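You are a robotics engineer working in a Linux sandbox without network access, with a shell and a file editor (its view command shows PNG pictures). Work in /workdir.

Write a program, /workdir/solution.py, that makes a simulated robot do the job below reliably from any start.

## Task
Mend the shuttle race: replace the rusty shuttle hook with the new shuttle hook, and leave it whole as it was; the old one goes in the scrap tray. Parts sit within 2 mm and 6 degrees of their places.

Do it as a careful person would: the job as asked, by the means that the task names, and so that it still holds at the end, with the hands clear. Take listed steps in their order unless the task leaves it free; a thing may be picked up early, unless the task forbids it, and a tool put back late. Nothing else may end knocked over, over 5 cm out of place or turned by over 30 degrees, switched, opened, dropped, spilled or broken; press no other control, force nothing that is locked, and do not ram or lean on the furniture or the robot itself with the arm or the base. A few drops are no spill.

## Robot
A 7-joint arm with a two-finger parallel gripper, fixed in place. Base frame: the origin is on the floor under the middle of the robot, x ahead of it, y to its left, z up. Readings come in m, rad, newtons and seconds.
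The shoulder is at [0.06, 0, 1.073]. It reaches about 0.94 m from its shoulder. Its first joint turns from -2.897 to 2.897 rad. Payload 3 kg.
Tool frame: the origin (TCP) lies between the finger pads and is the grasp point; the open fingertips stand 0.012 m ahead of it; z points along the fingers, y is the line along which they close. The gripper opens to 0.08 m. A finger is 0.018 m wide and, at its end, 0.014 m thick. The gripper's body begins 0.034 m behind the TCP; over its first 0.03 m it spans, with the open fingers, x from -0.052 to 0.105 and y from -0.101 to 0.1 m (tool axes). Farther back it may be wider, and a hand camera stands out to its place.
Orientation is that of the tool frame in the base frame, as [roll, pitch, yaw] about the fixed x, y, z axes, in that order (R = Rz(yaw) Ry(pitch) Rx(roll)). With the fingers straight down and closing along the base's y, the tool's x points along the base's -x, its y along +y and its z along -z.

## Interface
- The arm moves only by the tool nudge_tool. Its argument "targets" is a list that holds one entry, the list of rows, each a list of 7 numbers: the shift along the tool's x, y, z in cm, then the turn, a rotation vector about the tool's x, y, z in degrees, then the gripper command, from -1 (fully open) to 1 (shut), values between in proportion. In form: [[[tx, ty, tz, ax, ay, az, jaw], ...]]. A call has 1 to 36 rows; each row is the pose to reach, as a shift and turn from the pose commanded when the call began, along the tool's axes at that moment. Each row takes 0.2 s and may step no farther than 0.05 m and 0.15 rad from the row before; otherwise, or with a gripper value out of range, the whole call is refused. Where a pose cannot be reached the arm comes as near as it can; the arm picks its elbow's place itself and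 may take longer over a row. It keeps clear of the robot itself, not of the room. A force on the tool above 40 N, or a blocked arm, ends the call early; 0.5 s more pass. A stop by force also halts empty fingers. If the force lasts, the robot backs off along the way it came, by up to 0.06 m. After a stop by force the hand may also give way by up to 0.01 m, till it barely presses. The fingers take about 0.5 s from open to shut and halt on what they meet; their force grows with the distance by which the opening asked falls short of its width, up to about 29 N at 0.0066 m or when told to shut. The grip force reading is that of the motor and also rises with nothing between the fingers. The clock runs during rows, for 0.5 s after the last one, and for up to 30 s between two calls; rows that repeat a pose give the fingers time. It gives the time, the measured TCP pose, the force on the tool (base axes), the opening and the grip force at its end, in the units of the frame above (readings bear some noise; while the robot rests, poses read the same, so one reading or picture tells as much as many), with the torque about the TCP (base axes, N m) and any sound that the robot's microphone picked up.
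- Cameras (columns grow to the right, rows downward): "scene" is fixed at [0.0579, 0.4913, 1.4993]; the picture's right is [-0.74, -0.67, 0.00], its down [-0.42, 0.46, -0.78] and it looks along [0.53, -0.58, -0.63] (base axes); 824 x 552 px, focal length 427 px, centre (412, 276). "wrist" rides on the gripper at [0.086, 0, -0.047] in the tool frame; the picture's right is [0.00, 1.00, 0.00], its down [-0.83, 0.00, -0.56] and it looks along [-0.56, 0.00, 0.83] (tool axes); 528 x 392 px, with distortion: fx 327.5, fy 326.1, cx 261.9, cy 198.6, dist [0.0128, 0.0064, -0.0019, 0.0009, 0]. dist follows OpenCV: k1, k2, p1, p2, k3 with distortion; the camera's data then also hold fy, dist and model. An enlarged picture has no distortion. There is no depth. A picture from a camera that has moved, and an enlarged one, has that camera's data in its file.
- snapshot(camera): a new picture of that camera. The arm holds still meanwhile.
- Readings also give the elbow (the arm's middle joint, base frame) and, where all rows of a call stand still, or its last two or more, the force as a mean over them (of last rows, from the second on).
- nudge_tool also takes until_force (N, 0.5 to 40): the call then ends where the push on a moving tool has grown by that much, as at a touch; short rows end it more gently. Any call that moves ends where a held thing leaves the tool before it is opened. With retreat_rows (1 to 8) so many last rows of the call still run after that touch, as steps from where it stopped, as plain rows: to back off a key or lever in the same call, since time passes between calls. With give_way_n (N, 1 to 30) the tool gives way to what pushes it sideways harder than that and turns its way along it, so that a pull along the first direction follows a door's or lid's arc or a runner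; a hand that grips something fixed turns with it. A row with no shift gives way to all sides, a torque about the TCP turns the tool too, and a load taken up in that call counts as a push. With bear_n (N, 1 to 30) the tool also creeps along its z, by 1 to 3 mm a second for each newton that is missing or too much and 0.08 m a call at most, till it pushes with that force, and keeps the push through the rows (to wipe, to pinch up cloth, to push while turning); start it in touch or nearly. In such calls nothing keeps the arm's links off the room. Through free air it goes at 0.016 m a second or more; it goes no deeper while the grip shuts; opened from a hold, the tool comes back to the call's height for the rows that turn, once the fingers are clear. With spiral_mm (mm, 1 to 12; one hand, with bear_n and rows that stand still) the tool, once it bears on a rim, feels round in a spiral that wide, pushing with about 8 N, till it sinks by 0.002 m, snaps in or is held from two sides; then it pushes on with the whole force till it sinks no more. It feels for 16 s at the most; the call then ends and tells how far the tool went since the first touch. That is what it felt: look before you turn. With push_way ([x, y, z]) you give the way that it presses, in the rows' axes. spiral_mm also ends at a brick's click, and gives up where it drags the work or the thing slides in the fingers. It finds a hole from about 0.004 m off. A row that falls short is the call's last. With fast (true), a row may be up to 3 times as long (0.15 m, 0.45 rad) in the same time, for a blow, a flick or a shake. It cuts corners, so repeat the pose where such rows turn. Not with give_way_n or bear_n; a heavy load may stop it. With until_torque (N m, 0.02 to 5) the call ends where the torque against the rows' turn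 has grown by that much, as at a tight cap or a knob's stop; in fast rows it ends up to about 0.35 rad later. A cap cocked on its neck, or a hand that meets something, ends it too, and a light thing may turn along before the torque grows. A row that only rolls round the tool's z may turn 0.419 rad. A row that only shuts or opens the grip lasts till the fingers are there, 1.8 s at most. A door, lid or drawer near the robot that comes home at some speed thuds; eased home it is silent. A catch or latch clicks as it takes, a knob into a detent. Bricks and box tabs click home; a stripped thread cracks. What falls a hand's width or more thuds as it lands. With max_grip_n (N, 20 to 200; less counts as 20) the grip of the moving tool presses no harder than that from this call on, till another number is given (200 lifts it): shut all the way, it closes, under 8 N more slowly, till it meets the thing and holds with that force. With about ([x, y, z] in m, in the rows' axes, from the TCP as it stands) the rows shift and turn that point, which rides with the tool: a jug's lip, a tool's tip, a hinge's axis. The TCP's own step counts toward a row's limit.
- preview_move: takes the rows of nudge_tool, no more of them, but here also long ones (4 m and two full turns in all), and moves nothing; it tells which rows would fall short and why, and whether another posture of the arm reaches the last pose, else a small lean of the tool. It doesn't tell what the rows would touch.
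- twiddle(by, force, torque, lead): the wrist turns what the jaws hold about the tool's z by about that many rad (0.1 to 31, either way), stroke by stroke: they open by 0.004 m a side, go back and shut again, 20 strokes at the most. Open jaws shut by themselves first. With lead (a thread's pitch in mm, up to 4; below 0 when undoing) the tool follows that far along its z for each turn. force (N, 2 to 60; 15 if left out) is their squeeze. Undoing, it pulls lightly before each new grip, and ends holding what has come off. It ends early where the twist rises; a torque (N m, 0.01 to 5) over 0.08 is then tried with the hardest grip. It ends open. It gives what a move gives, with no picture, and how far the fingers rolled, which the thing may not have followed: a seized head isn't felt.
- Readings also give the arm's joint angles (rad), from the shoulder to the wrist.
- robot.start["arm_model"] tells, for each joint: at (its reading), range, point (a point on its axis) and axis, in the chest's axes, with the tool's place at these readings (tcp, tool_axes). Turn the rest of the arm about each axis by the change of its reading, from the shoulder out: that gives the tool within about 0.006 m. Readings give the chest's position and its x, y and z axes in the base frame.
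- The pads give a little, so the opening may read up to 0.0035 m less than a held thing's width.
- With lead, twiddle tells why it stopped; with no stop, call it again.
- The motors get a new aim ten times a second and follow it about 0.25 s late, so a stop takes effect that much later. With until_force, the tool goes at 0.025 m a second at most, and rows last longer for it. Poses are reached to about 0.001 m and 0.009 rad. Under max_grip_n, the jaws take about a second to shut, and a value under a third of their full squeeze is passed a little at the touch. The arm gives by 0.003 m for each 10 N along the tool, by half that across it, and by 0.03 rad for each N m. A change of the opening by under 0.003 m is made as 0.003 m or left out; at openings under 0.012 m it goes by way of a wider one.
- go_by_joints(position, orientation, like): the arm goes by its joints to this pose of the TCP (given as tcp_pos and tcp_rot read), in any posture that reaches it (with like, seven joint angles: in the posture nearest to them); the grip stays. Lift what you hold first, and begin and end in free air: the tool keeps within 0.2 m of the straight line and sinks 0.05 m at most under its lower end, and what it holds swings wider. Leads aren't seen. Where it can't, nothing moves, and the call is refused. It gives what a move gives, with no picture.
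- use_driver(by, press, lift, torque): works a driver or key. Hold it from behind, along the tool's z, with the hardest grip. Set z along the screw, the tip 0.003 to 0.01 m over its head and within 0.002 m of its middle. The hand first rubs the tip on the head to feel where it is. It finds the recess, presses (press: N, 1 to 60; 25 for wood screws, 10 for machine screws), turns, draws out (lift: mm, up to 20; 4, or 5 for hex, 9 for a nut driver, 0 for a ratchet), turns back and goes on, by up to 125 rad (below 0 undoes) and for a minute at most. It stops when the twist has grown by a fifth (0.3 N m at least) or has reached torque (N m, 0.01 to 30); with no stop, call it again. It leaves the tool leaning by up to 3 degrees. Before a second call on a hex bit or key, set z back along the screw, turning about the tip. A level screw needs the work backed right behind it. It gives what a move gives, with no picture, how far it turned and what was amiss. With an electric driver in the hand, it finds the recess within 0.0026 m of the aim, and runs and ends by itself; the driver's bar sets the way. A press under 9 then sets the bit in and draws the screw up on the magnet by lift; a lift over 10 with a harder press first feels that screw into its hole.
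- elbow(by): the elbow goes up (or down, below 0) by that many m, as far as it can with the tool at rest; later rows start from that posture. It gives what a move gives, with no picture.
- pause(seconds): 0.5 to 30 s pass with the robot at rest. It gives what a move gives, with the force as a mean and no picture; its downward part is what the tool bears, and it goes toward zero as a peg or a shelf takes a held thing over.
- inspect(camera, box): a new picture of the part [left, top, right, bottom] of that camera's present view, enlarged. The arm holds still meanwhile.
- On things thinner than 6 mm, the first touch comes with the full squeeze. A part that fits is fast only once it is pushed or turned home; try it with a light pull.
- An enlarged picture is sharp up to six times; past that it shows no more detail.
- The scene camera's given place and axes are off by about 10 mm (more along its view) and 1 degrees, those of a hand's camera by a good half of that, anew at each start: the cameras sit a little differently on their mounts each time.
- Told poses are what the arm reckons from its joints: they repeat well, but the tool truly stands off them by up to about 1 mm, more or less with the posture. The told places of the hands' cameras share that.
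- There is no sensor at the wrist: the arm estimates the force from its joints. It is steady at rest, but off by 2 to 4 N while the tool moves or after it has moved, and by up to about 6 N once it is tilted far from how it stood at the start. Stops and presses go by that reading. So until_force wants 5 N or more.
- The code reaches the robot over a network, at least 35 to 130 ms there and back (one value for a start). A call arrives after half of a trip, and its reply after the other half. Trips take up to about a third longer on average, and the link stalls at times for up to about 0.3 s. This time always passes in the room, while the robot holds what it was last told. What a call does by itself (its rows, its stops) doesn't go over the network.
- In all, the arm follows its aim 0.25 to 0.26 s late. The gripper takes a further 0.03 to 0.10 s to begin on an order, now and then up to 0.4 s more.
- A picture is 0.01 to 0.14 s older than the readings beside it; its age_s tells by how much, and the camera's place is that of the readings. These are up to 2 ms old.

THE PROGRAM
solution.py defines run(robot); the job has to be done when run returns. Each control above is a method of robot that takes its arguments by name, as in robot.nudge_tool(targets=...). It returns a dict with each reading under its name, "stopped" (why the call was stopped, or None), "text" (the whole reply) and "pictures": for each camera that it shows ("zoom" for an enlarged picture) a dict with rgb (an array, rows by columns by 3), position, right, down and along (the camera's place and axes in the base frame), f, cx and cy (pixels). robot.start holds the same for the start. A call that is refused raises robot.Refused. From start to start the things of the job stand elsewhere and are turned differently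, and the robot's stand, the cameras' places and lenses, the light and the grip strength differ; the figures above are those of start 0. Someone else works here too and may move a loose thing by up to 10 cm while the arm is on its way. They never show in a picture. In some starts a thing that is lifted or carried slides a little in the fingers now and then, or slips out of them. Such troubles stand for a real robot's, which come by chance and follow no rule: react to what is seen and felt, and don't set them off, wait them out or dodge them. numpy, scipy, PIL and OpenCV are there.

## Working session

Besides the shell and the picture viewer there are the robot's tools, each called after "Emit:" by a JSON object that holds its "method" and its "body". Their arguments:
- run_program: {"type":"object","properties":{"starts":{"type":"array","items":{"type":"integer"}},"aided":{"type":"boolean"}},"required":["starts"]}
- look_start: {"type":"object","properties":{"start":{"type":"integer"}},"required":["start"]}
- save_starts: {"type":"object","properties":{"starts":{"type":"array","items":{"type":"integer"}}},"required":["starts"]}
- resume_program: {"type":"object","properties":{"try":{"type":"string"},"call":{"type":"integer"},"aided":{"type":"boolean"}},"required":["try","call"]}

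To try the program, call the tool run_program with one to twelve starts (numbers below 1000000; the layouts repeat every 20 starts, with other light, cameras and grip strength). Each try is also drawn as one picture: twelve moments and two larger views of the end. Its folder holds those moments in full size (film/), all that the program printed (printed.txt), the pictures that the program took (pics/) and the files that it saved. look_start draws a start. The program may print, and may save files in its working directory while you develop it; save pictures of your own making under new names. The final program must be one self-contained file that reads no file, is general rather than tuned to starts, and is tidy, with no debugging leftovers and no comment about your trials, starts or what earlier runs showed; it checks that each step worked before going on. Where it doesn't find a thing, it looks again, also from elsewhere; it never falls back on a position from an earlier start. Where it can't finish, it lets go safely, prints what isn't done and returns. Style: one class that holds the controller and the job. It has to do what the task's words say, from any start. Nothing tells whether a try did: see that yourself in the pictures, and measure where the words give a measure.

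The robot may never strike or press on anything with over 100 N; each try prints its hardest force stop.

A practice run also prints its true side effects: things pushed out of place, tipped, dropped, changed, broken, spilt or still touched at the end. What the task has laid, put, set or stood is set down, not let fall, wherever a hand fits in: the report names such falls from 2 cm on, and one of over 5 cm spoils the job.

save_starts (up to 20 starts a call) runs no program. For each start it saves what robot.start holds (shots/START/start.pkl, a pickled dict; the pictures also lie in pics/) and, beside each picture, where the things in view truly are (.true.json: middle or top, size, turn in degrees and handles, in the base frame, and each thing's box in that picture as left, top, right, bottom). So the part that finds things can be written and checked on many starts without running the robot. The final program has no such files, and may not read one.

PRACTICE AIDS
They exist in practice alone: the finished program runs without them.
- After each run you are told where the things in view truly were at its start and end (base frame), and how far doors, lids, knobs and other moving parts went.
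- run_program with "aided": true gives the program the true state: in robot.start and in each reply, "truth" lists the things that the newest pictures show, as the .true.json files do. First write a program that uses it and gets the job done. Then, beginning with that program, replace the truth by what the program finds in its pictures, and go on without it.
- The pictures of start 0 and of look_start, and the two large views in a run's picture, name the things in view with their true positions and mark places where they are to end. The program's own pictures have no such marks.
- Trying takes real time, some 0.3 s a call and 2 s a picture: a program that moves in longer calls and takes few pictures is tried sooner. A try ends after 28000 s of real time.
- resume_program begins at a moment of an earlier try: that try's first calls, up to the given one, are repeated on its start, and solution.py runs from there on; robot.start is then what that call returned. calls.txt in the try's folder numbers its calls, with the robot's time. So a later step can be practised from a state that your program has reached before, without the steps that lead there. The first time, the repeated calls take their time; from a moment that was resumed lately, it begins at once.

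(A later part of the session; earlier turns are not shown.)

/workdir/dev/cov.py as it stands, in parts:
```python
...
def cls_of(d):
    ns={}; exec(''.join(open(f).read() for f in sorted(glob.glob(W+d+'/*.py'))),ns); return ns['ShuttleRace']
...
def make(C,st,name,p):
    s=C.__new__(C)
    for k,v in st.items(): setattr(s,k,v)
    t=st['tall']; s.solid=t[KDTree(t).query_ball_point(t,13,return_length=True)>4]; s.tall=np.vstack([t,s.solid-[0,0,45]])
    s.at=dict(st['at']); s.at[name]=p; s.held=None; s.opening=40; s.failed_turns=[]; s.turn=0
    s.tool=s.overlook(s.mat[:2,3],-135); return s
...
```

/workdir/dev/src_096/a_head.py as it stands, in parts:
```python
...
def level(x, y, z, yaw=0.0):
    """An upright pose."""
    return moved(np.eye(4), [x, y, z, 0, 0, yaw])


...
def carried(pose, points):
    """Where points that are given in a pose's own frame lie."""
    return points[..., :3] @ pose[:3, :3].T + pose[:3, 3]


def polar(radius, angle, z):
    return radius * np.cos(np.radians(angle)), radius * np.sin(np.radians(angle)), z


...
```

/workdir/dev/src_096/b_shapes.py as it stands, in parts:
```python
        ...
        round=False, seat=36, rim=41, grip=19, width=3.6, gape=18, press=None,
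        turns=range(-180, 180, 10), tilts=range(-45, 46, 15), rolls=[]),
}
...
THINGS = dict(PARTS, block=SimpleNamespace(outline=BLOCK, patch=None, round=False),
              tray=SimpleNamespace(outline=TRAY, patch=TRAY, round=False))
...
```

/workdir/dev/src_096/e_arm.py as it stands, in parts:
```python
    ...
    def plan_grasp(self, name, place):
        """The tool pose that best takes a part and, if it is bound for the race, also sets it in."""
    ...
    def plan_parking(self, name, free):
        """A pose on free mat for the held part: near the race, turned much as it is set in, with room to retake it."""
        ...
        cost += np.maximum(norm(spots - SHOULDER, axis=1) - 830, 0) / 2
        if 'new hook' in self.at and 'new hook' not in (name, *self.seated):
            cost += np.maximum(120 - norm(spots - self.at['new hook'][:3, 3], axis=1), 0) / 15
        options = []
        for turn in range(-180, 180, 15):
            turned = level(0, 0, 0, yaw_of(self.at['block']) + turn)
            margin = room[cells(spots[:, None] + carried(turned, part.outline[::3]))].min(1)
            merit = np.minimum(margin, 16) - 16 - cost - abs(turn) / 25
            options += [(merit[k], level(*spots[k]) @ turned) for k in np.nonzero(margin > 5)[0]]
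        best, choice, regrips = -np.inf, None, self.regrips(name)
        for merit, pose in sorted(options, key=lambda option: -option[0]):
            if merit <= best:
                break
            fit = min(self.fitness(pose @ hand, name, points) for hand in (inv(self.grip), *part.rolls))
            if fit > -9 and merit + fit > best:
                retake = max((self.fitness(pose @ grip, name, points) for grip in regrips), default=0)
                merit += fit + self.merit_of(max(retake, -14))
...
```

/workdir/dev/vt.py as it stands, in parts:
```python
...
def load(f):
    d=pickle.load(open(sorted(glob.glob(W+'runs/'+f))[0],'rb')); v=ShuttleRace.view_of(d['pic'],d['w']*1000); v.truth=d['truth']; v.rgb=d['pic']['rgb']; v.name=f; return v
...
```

View /workdir/dev/a.png

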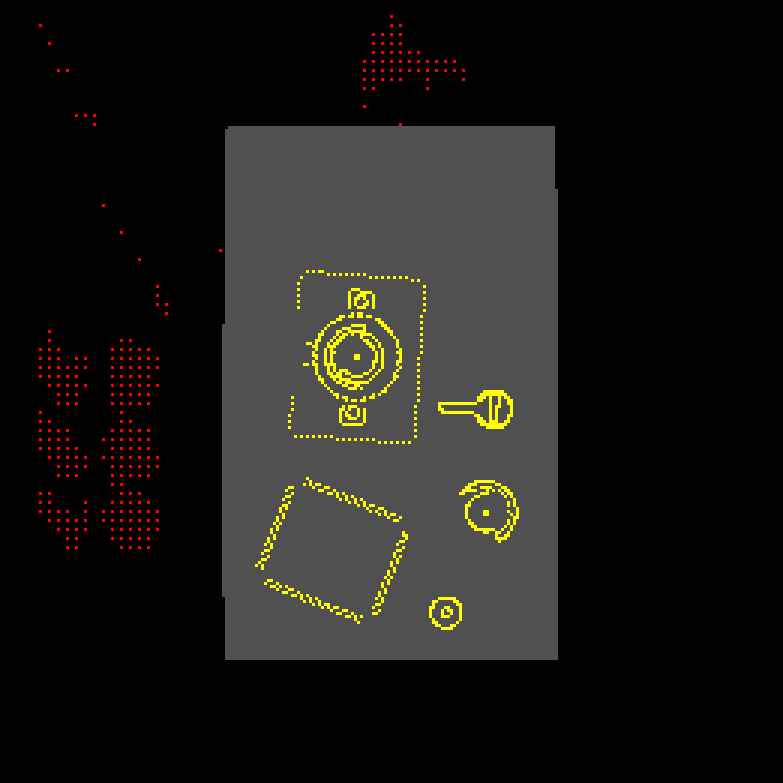

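```bash
cd /workdir; cat dev/cov.py; cat dev/vt.py | head -60; nproc
```

```text
import sys
from vt import *
import vt
def cls_of(d):
    ns={}; exec(''.join(open(f).read() for f in sorted(glob.glob(W+d+'/*.py'))),ns); return ns['ShuttleRace']
def cases(pats=('085_*','069_*','094_*'),n=12,seed=0):
    rng=np.random.default_rng(seed)
    for run in sorted(sum([glob.glob(W+'runs/'+p+'/') for p in pats],[])):
        fs=sorted(glob.glob(run+'state*.pkl'),key=lambda f:int(f.split('state')[-1][:-4]))
        if len(fs)<7: continue
        for f,name in zip(fs[3:7],('new hook','race ring','bobbin','bobbin case')):
            st=pickle.load(open(f,'rb')); p0=st['at'][name]; d=2*cv2.distanceTransform(st['free'],cv2.DIST_L2,5); k=0
            for _ in range(400):
                r,a=rng.uniform(30,100),rng.uniform(0,360); p=level(*polar(r,a,0))@p0@level(0,0,0,rng.normal(0,10))
                o=carried(p,THINGS[name].outline); c=np.clip(np.rint(carried(inv(st['mat']),o)[:,:2]/2).astype(int)+len(d)//2,0,len(d)-1)
                if d[c[:,1],c[:,0]].min()<4: continue
                ok=True
                for other,q in st['at'].items():
                    if other==name or other in st['seated']: continue
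                    loc=abs(carried(inv(q),o)[:,:2])
                    if other in('block','tray'): ok&=(loc-((55,42.5) if other=='block' else (42.5,37.5))).max(1).min()>8
                    else: ok&=norm(o[:,None,:2]-carried(q,THINGS[other].outline)[:,:2],axis=-1).min()>8 and norm((p-q)[:2,3])>30
                if not ok: continue
                yield run.split('/')[-2],name,st,p; k+=1
                if k==n: break
def make(C,st,name,p):
    s=C.__new__(C)
    for k,v in st.items(): setattr(s,k,v)
    t=st['tall']; s.solid=t[KDTree(t).query_ball_point(t,13,return_length=True)>4]; s.tall=np.vstack([t,s.solid-[0,0,45]])
    s.at=dict(st['at']); s.at[name]=p; s.held=None; s.opening=40; s.failed_turns=[]; s.turn=0
    s.tool=s.overlook(s.mat[:2,3],-135); return s
def judge(s,name):
    part=PARTS[name]; p=s.at[name]; t0=time.time()
    try: g=s.plan_grasp(name,'race')
    except RuntimeError as e: return dict(bad=True,why=str(e),t=0)
    t0=time.time()-t0
    s.tall=s.solid
    pts=np.vstack([s.obstacles(name),carried(p,part.outline[part.outline[:,2]>8])])
    room=min(s.clearance(level(0,0,z)@g,pts,part.gape) for z in (0,8,16,30,45)); reach=min(s.reach_margin(g),s.reach_margin(s.over(g))+2)
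    out=room<0.5 and s.plan_way_out(name,g) is not None
    return dict(bad=(room<0 and not out) or reach<0,room=round(room,1),reach=round(reach,1),tilt=round(tilt_of(g)),out=out,t=round(t0,1),r=round(norm(p[:2,3]-SHOULDER[:2])),turn=round(wrap(s.stance(g)[3]-yaw_of(p)+90)))
if __name__=='__main__':
    C=cls_of(sys.argv[1]); R=[]
    for i,(run,name,st,p) in enumerate(cases()):
        j=judge(make(C,st,name,p),name); R.append((i,run,name,j))
    pickle.dump(R,open('cov_%s.pkl'%sys.argv[1].split('/')[-1],'wb'))
    for name in ('new hook','race ring','bobbin','bobbin case'):
        r=[x[3] for x in R if x[2]==name]; print(name,len(r),'bad',sum(x['bad'] for x in r),'tight',sum(x.get('room',0)<2 for x in r),'leaning',sum(x.get('tilt',0)>0 for x in r),'shift',sum(x.get('out',0) for x in r),'tmax',max(x['t'] for x in r))
    for x in R if len(sys.argv)>2 else []:
        if x[3]['bad']: print(x)
import pickle,glob,sys,os,time
W='/workdir/'
def source(parts=None):
    return ''.join(open(f).read() for f in sorted(glob.glob(W+'src/*.py')))
exec(source())
from PIL import Image
np.set_printoptions(precision=2,suppress=True,linewidth=170)
def load(f):
    d=pickle.load(open(sorted(glob.glob(W+'runs/'+f))[0],'rb')); v=ShuttleRace.view_of(d['pic'],d['w']*1000); v.truth=d['truth']; v.rgb=d['pic']['rgb']; v.name=f; return v
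def new():
    s=ShuttleRace.__new__(ShuttleRace); s.lens=inv(MOUNT); return s
def tpose(v,n,z=None):
    t=v.truth[n]; c=np.array(t['centre'])*1000; T=level(c[0],c[1],t['foot_top_z'][0]*1000 if z is None else z,t['yaw'])
    return T@level(0,-4.2 if 'hook' in n else -12.3 if 'case' in n else 0,0)
def draw(s,v,items,k=1.0,text=''):
    im=cv2.resize(v.rgb,None,fx=k,fy=k,interpolation=cv2.INTER_CUBIC)
    for pose,o in items:
        sh=s.unhidden(v,pose,o)
        for (u,w),b in zip(s.pixels(v,s.to_camera(v,pose),o),sh):
            cv2.circle(im,(int(((u+.5)*k-.5)*16),int(((w+.5)*k-.5)*16)),12,(255,0,0) if b else (255,255,0),-1,cv2.LINE_AA,4)
    cv2.putText(im,text,(4,14),0,0.45,(255,255,0),1); return im
def grid(ims,cols,f='dev/a.png',w=None):
    H=max(i.shape[0] for i in ims); Wd=max(i.shape[1] for i in ims); out=[]
    for i in ims:
        c=np.zeros((H,Wd,3),np.uint8); c[:i.shape[0],:i.shape[1]]=i; out.append(c)
    while len(out)%cols: out.append(np.zeros_like(out[0]))
    im=Image.fromarray(np.vstack([np.hstack(out[i:i+cols]) for i in range(0,len(out),cols)]))
    if w: im=im.resize((w,im.height*w//im.width),Image.LANCZOS)
    im.save(W+f)
def xyz(T): return np.array([*T[:3,3],yaw_of(T)])
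2
```

```bash
cd /workdir/dev; cat > room.py <<'E'
import sys
from cov import *
def moves(pats,n,seed=1):
    rng=np.random.default_rng(seed)
    for run in sorted(sum([glob.glob(W+'runs/'+p+'/') for p in pats],[])):
        fs=sorted(glob.glob(run+'state*.pkl'),key=lambda f:int(f.split('state')[-1][:-4]))
        if len(fs)<7: continue
        st=pickle.load(open(fs[1],'rb'))
        if 'race ring' not in st['seated'] or 'bobbin' in st['seated']: print('skip',run,st['seated']); continue
        d=2*cv2.distanceTransform(st['free'],cv2.DIST_L2,5)
        yield run.split('/')[-2],'new hook',st,st['at']['new hook']
        for name in ('new hook','bobbin','bobbin case'):
            k=0; p0=st['at'][name]
            for _ in range(400):
                r,a=rng.uniform(30,100),rng.uniform(0,360); p=level(*polar(r,a,0))@p0@level(0,0,0,rng.normal(0,10))
                o=carried(p,THINGS[name].outline); c=np.clip(np.rint(carried(inv(st['mat']),o)[:,:2]/2).astype(int)+len(d)//2,0,len(d)-1)
                if d[c[:,1],c[:,0]].min()<4: continue
                ok=True
                for other,q in st['at'].items():
                    if other==name or other in st['seated']: continue
                    loc=abs(carried(inv(q),o)[:,:2])
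                    if other in('block','tray'): ok&=(loc-((55,42.5) if other=='block' else (42.5,37.5))).max(1).min()>8
                    else: ok&=norm(o[:,None,:2]-carried(q,THINGS[other].outline)[:,:2],axis=-1).min()>8 and norm((p-q)[:2,3])>30
                if not ok: continue
                yield run.split('/')[-2],name,st,p; k+=1
                if k==n: break
if __name__=='__main__':
    C=cls_of(sys.argv[1]); bad=[]; n=0; t0=time.time()
    for run,name,st,p in moves(('085_*','069_*'),3):
        s=make(C,st,name,p); s.seated=list(s.seated)
        g=s.plan_grasp('race ring','mat'); s.tool=g; s.held='race ring'; s.grip=inv(g)@s.at['race ring']; s.seated.remove('race ring'); s.opening=57
        n+=1
        try: s.plan_parking('race ring',s.free.copy())
        except RuntimeError as e: bad.append((run,name,np.round(p[:2,3])))
    print(n,len(bad),time.time()-t0); print(bad)
E
timeout 550 python3 room.py src
```

```text
240 3 46.4934446811676
[('069_start5027', 'bobbin', array([266., 620.])), ('085_start5047', 'bobbin', array([275., 633.])), ('085_start5047', 'bobbin', array([268., 594.]))]
```

```bash
cd /workdir/dev; rm -rf src_try; cp -r ../src src_try; sed -i 's/np.nonzero(margin > 5)/np.nonzero(margin > 2)/' src_try/e_arm.py; cat > room2.py <<'E'
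from room import *
for d in sys.argv[1:]:
    C=cls_of(d); bad=[]; n=0; t0=time.time()
    for run,name,st,p in moves(('085_start5047','069_start5027'),25):
        if name!='bobbin': continue
        s=make(C,st,name,p); s.seated=list(s.seated)
        g=s.plan_grasp('race ring','mat'); s.tool=g; s.held='race ring'; s.grip=inv(g)@s.at['race ring']; s.seated.remove('race ring'); s.opening=57
        n+=1
        try: s.plan_parking('race ring',s.free.copy())
        except RuntimeError as e: bad.append(tuple(np.round(p[:2,3]).astype(int).tolist()))
    print(d,n,len(bad),round(time.time()-t0)); print(bad)
E
timeout 550 python3 room2.py src dev/src_try
```

```text
src 50 25 69
[(254, 628), (287, 608), (277, 628), (271, 617), (265, 622), (270, 610), (276, 621), (274, 590), (271, 588), (257, 642), (267, 612), (279, 597), (268, 588), (279, 630), (278, 607), (278, 598), (275, 633), (268, 594), (280, 609), (276, 608), (274, 618), (268, 614), (271, 610), (268, 629), (278, 596)]
dev/src_try 50 18 68
[(277, 628), (271, 617), (265, 622), (270, 610), (276, 621), (271, 588), (267, 612), (279, 630), (278, 607), (278, 598), (275, 633), (268, 594), (280, 609), (276, 608), (274, 618), (268, 614), (271, 610), (268, 629)]
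```

```bash
cd /workdir; sed -i 's/turns=range(-180, 180, 10), tilts=range(-45, 46, 15)/turns=range(-180, 180, 10), tilts=range(-30, 31, 15)/' src/b_shapes.py; dev/mk.sh; awk 'length>120{print FILENAME": "FNR": "length}' solution.py; python3 -m pyflakes solution.py 2>&1 | head; grep -n -i "truth\|open(\|pickle\|start [0-9]\|trial\|debug\|TODO" solution.py; diff dev/solution_093.py solution.py; cat src/c_vision.py
```

```text
1449 solution.py
python3.13: No module named pyflakes
299:            def misfit(trial):
301:                                       for sight, edge in zip(sights(trial), found)])
12a13
> from scipy.spatial import KDTree
135,137c136,139
< STEEPEST_GRASP = 50.0
< # The leans and shifts of the fingers that are open to a part that is tipped or hemmed in.
< AWKWARD_HOLDS = [*product(range(-45, 46, 15), [0]), *product([0], (-6, -3, 3, 6))]
---
> STEEPEST_GRASP = 53.0
> # The leans and shifts of the fingers that are open to a part that is tipped, hemmed in or far off.
> AWKWARD_HOLDS = [(lean, shift) for lean in range(-52, 53, 4) for shift in (0, -3, 3, -6, 6)
>                  if not lean or lean * shift <= 0 and abs(shift) < 6]
592a595,599
>     @staticmethod
>     def merit_of(fitness):
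>         """A fitness as it counts in a choice: a hand that is about to touch counts threefold."""
>         return fitness + 2 * min(fitness + 9, 0)
> 
604,609c611,614
<     def hemmed_in(self, name):
<         """Whether the upright hand reaches a part beside the race, but has no room there at any heading."""
<         part, points = PARTS[name], self.obstacles(name)
<         tools = [self.at[name] @ self.grip_on(part, turn - 90) for turn in part.turns]
<         rooms = [self.clearance(tool, points, part.width, part.gape) for tool in tools if self.reach_margin(tool) > 2]
<         return not self.above_race(name) and max(rooms, default=1) < 1
---
>     def effort(self, tool, turn):
>         """What speaks against a grasp's turn: the hand's way there, and that much the same turn has failed."""
>         return (abs(self.stance(tool)[3] - self.stance(self.tool)[3]) / 150
>                 + sum(2 for failed in self.failed_turns if abs(wrap(turn - failed)) < 15))
615,616d619
<         turns = {*part.turns, *(range(-180, 180, 6) if part.round else ())}
<         awkward = tilt_of(pose) > TIPPED or self.hemmed_in(name)
618,630c621,625
<         for turn, (lean, shift) in product(sorted(turns), AWKWARD_HOLDS if awkward else [(0, 0)]):
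<             grip = self.grip_on(part, turn - 90, lean, shift)
<             tool = pose @ grip
<             if tool[2, 2] > -np.cos(np.radians(STEEPEST_GRASP)):
<                 continue
<             fit = self.fitness(tool, name, here)
<             merit = fit + 2 * min(fit + 9, 0) - abs(self.stance(tool)[3] - self.stance(self.tool)[3]) / 150
<             merit -= 0 if awkward or turn in part.turns else 8
<             merit -= sum(2 for failed in self.failed_turns if abs(wrap(turn - failed)) < 15)
<             if awkward:
<                 merit -= tilt_of(tool) / 8 + abs(lean) / 12 + abs(shift)
<                 merit -= 5 * max(self.table + self.depth(tool) - tool[2, 3], 0)
<             elif place == 'race' and not part.rolls or name in self.seated:
---
>         for turn in sorted({*part.turns, *(range(-180, 180, 6) if part.round else ())}):
>             grip = self.grip_on(part, turn - 90)
>             fit = self.fitness(pose @ grip, name, here)
>             merit = self.merit_of(fit) - self.effort(pose @ grip, turn) - (0 if turn in part.turns else 8)
>             if place == 'race' and not part.rolls or name in self.seated:
633,638c628,631
<             options.append((merit, turn, tool))
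<         if not options:
<             raise RuntimeError(f'the {name} leans too far to be taken')
<         if max(self.reach_margin(option[2]) for option in options) < 2:
<             return self.plan_stretch(name, here)
<         _, self.turn, tool = max(options, key=lambda option: option[0])
---
>             options.append((merit, fit, turn, pose @ grip))
>         _, fit, self.turn, tool = max(options, key=lambda option: option[0])
>         if tilt_of(pose) > TIPPED or fit < -8.5 and not self.above_race(name):
>             self.turn, tool = self.plan_awkward(name, here)
641,642c634,635
<     def plan_stretch(self, name, points):
<         """A grasp with the fingers leaning outward, for a part beyond the upright hand's reach."""
---
>     def plan_awkward(self, name, points):
>         """The turn and the grasp for a part that is tipped, hemmed in or far off; the fingers may lean."""
644,654c637,656
<         points = np.vstack([points[norm(points[:, :2] - pose[:2, 3], axis=1) < 190],
<                             carried(pose, part.outline[part.outline[:, 2] > 8])])
<         bearing, options = self.bearing(pose), []
<         for lean, side, short in product(range(6, 53, 2), range(-40, 11, 2), (0, 3)):
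<             tool = level(*pose[:3, 3], bearing + side) @ level(-short, 0, -0.5) @ self.grip_on(part, 0, lean)
<             if self.reach_margin(tool) > 2:
<                 room = self.clearance(tool, points, part.gape, cap=6)
<                 options.append((room - lean / 8 - short / 3 - abs(side) / 20, tool))
<         if not options:
<             raise RuntimeError(f'the {name} lies out of reach')
<         return max(options, key=lambda option: option[0])[1]
---
>         horn = part.outline[(part.outline[:, 2] > 8) & (norm(part.outline[:, :2], axis=1) > part.width / 2 + 6)]
>         points = np.vstack([points[norm(points[:, :2] - pose[:2, 3], axis=1) < 250], carried(pose, horn)])
>         points = np.vstack([points - [0, 0, rise] for rise in (0, 15, 35)])
>         options = []
>         for turn, (lean, shift) in product(range(-180, 180, 6), AWKWARD_HOLDS):
>             stray = 0 if part.round else min(abs(wrap(turn - flat)) for flat in part.turns)
>             tool = pose @ self.grip_on(part, turn - 90, lean, shift)
>             if stray <= 18 and tool[2, 2] < -np.cos(np.radians(STEEPEST_GRASP)) and self.reach_margin(tool) > 2:
>                 cost = self.effort(tool, turn) + stray / 6 + tilt_of(tool) / 8 + abs(lean) / 12 + abs(shift)
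>                 options.append((cost + 5 * max(self.table + self.depth(tool) - tool[2, 3], 0), turn, tool))
>         least, choice = np.inf, None
>         for cost, turn, tool in sorted(options, key=lambda option: option[0]):
>             if cost >= least:
>                 break
>             cost -= self.merit_of(self.fitness(tool, name, points))
>             if cost < least:
>                 least, choice = cost, (turn, tool)
>         if choice is None:
>             raise RuntimeError(f'the {name} lies out of reach or leans too far to be taken')
>         return choice
678a681,687
>     def regrips(self, name):
>         """The grips that would set the held part into the race, if its present grip does not."""
>         if PARTS[name].rolls or self.fits_race(name, self.grip):
>             return []
>         grips = [self.grip_on(PARTS[name], turn - 90) for turn in PARTS[name].turns]
>         return [grip for grip in grips if self.fits_race(name, inv(grip))]
> 
680c689
<         """A pose on free mat for the held part, near the race and turned much as it will be set in."""
---
>         """A pose on free mat for the held part: near the race, turned much as it is set in, with room to retake it."""
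707c716
<         best, choice = -np.inf, None
---
>         best, choice, regrips = -np.inf, None, self.regrips(name)
713c722,725
<                 best, choice = merit + fit, pose
---
>                 retake = max((self.fitness(pose @ grip, name, points) for grip in regrips), default=0)
>                 merit += fit + self.merit_of(max(retake, -14))
>                 if merit > best:
>                     best, choice = merit, pose
1058c1070,1072
<         self.tall = tall[[cv2.pointPolygonTest(outline, cell.tolist(), False) < 0 for cell in cells]]
---
>         tall = tall[[cv2.pointPolygonTest(outline, cell.tolist(), False) < 0 for cell in cells]]
>         solid = tall[KDTree(tall).query_ball_point(tall, 13, return_length=True) > 4]
>         self.tall = np.vstack([tall, solid - [0, 0, 45]])  # The hand can't come down to the room under them either.
class ShuttleRace:
    """The controller and the job. A step that goes wrong raises RuntimeError and is tried again."""

    def __init__(self, robot):
        self.robot = robot
        self.troubles = (RuntimeError, ValueError, cv2.error, robot.Refused)
        self.lens, self.bias = inv(MOUNT), np.zeros(3)  # From tool to camera axes; from read to pictured tool place.
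        self.table, self.mat = BENCH_HEIGHT, None
        self.free, self.tall = None, np.zeros((0, 3))  # A chart of the mat, and points of the tall things round it.
        self.at = {}  # The pose in which each thing was last seen or left.
        self.lost = None  # Where a missing part was last known to be.
        self.seated = ['rusty hook', 'race ring', 'bobbin', 'bobbin case']
        self.held, self.grip = None, None  # The part in the hand, and its pose in tool axes.
        self.turn, self.failed_turns = 0, []
        self.jaw, self.snapped = -1.0, False
        self.viewpoints = cycle(VIEWPOINTS)
        self.read(robot.start)

    # Pictures

    @staticmethod
    def view_of(picture, opening=80.0):
        """A smoothed picture with its lens data, and the tool's pose and opening when it was taken."""
        camera = np.eye(4)
        axes = np.column_stack([picture['right'], picture['down'], picture['along']])
        camera[:3, :3] = Rotation.from_matrix(axes).as_matrix()
        camera[:3, 3] = 1000 * np.asarray(picture['position'])
        return SimpleNamespace(
            image=cv2.GaussianBlur(picture['rgb'].astype('f4'), (0, 0), 0.9), f=picture['f'],
            centre=np.array([picture['cx'], picture['cy']]) - 0.5, tool=camera @ inv(MOUNT), opening=opening)

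    def to_camera(self, view, pose):
        return self.lens @ inv(view.tool) @ pose

    @staticmethod
    def pixels(view, to_camera, points):
        seen = carried(to_camera, points)
        return view.centre + view.f * seen[..., :2] / np.maximum(seen[..., 2:], 1.0)

    @staticmethod
    def sample(view, pixels):
        return cv2.remap(view.image, pixels.astype('f4'), None, cv2.INTER_LINEAR,
                         borderMode=cv2.BORDER_REPLICATE)

    @staticmethod
    def inside(view, pixels, margin=3):
        return ((pixels > margin) & (pixels < np.array(view.image.shape[1::-1]) - 1 - margin)).all(-1)

    @staticmethod
    def finger_boxes(opening):
        """The fingers as boxes in tool axes, each a low and a high corner."""
        half = opening / 2
        right = np.array([[[-9, half, -10], [9, half + 14, 9]], [[-7, half, 9], [7, half + 13, 12]],
                          [[-11, half, -40], [11, half + 26, -8]]])
        left = right.copy()
        left[:, :, 1] = -right[:, ::-1, 1]
        return np.vstack([right, left])

    def unhidden(self, view, pose, points, screens=()):
        """Which points show in the view, with neither a finger nor a screen (a box in tool axes) before them."""
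        eye = inv(self.lens)[:3, 3]
        rays = carried(inv(view.tool) @ pose, points) - eye + 1e-6
        free = self.inside(view, self.pixels(view, self.to_camera(view, pose), points))
        for low, high in [*self.finger_boxes(view.opening), *screens]:
            a, b = (low - 0.5 - eye) / rays, (high + 0.5 - eye) / rays
            free &= np.minimum(a, b).max(-1) > np.minimum(np.maximum(a, b).min(-1), 1.0)
        return free

    def edges(self, view, to_camera, outline, reach):
        """The picture's edges next to an outline, within reach mm: places, normals and weights."""
        at = self.pixels(view, to_camera, outline)
        along = self.pixels(view, to_camera, outline[:, :3] + 0.1 * outline[:, 3:]) - at
        along /= norm(along, axis=1, keepdims=True) + 1e-9
        normal = along[:, ::-1] * [-1, 1]
        span = max(2.0, reach * view.f / carried(to_camera, outline)[:, 2].mean())
        steps = np.arange(-np.ceil(span) - 1.5, np.ceil(span) + 1.6, 0.5)
        across = at[:, None] + normal[:, None] * steps[:, None]
        profile = sum(self.sample(view, across + k * along[:, None]) for k in (-1.5, 0, 1.5)) / 3
        slope = norm(profile[:, 2:] - profile[:, :-2], axis=-1)
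        before, here, after, steps = slope[:, :-2], slope[:, 1:-1], slope[:, 2:], steps[2:-2]
        merit = (here >= before) * (here >= after) * here / (here + 10) * np.exp(-(steps / span) ** 2)
        best = np.arange(len(at)), merit.argmax(1)
        bend = np.minimum(before[best] - 2 * here[best] + after[best], -1e-6)
        offset = steps[best[1]] + np.clip(0.25 * (before[best] - after[best]) / bend, -0.5, 0.5)
        weight = (merit[best] > 0) * self.inside(view, at) * here[best] ** 2 / (here[best] ** 2 + 16)
        return at + normal * offset[:, None], normal, weight, span

    def align(self, sights, spread, reaches, guess=0.0):
        """Fit changes, of about the given spread, that lay outlines on the edges in their pictures.

        sights(change) lists (view, to_camera, outline). Gives the change and each sight's share of matched edge.
        """
        spread = np.array(spread, float)
        change = guess + np.zeros(len(spread))
        for reach in reaches:
            found = [self.edges(*sight, reach) for sight in sights(change)]
            weight = np.concatenate([edge[2] for edge in found])
            width = np.concatenate([np.full(len(edge[2]), max(0.6, edge[3] / 4)) for edge in found])

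            def misfit(trial):
                return np.concatenate([((self.pixels(*sight) - edge[0]) * edge[1]).sum(1)
                                       for sight, edge in zip(sights(trial), found)])

            error = misfit(change)
            slope = np.column_stack([(misfit(change + 0.01 * unit) - error) / 0.01 for unit in np.eye(len(change))])
            step = 0 * change
            for _ in range(6):
                trust = weight / (1 + ((error + slope @ step) / width) ** 2) / width ** 2 / 4
                step = np.linalg.solve(slope.T * trust @ slope + np.diag(spread ** -2),
                                       -slope.T @ (trust * error) - change / spread ** 2)
            change = change + step
        matched = weight * np.exp(-(misfit(change) / 1.2) ** 2)
        ends = np.cumsum([len(edge[2]) for edge in found])[:-1]
        return change, [part.mean() for part in np.split(matched, ends)]

    def flat(self, view, pose, half, cell):
        """The view laid out on the x-y plane of a pose, and where it really shows that plane."""
        axis = np.arange(-half, half + cell / 2, cell)
        points = np.stack([*np.meshgrid(axis, axis), np.zeros((len(axis), len(axis)))], -1)
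        pixels = self.pixels(view, self.to_camera(view, pose), points)
        return self.sample(view, pixels), self.inside(view, pixels), points

    def scan(self, view, outline, about, radius, turns=(np.eye(4),), count=3, cell=0.4):
        """The poses in the plane of about, within radius of it and turned so, that fit an outline to the view best."""
        height = np.median(outline[:, 2])
        outline = outline - [0, 0, height, 0, 0, 0]
        plane = about @ level(0, 0, height)
        eye = inv(self.to_camera(view, plane))[:3, 3]
        cell = max(cell, 0.8 * norm(eye) / view.f, radius / 150)
        casts = [turn[:2, :3].T - np.outer(turn[2, :3], eye[:2] / eye[2]) for turn in turns]
        size = int(max(norm(outline[:, :3] @ cast, axis=1).max() for cast in casts) / cell) + 2
        image, shown, points = self.flat(view, plane, radius + size * cell, cell)
        gradient = cv2.Sobel(image, -1, 1, 0) + 1j * cv2.Sobel(image, -1, 0, 1)
        field = shown * (gradient ** 2).sum(-1) / ((abs(gradient) ** 2).sum(-1) + 30 ** 2)
        field = cv2.GaussianBlur(np.dstack([field.real, field.imag]).astype('f4'), (0, 0), 0.7)
        best, which = -1.0, 0
        for index, cast in enumerate(casts):
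            column, row = np.rint(outline[:, :3] @ cast / cell).astype(int).T + size
            double = 2 * np.arctan2(*(outline[:, 3:] @ cast).T[::-1])
            template = np.zeros((2 * size + 1, 2 * size + 1, 2), 'f4')
            np.add.at(template, (row, column), -np.column_stack([np.cos(double), np.sin(double)]) / len(row))
            score = cv2.matchTemplate(field, template, cv2.TM_CCORR)
            best, which = np.maximum(best, score), np.where(score > best, index, which)
        points = points[size:-size, size:-size]
        poses = []
        for _ in range(count):
            peak = np.unravel_index(best.argmax(), best.shape)
            poses.append(plane @ level(*points[peak]) @ turns[which[peak]] @ level(0, 0, -height))
            best[norm(points - points[peak], axis=-1) < max(2.0, radius / 20)] = -1
        return poses

    def refine(self, view, outline, pose, spread, reaches=(1.5, 0.8, 0.5, 0.3, 0.3), screens=(), axes=np.eye(4)):
        """A pose fitted to one view, and its share of matched edge. The spread counts along axes."""
        shown = self.unhidden(view, pose, outline, screens)
        if shown.mean() < 0.2:
            return pose, 0.0
        start, to_camera = inv(axes) @ pose, self.to_camera(view, axes)
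        change, (match,) = self.align(lambda d: [(view, to_camera @ moved(start, d), outline[shown])], spread, reaches)
        return axes @ moved(start, change), match

    @staticmethod
    def best_fit(fit, starts, steps=((0.9, 0, 0, 0, 0, 0), (0, 0.9, 0, 0, 0, 0)), rounds=1):
        """The best result of fit(start), over the starts and over steps to either side from the best of them."""
        best = max(map(fit, starts), key=lambda result: result[1])
        for _ in range(rounds):
            nearby = [fit(best[0] @ moved(np.eye(4), sign * np.array(step))) for step in steps for sign in (1, -1)]
            best = max([best, *nearby], key=lambda result: result[1])
        return best

    @staticmethod
    def pad_outline(opening):
        return mirrored(PAD + [opening / 2, 0, 0, 0, 0, 0])
```

```bash
cd /workdir; sed -i 's/def misfit(trial)/def misfit(candidate)/; s/sights(trial)/sights(candidate)/' src/c_vision.py; dev/mk.sh; grep -n "trial" solution.py; cp -r src dev/src_098; cp solution.py dev/solution_098.py; tail -5 solution.py
```

```text
1449 solution.py
            print(f'The hand could not withdraw: {trouble}.')


def run(robot):
    ShuttleRace(robot).mend()
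```

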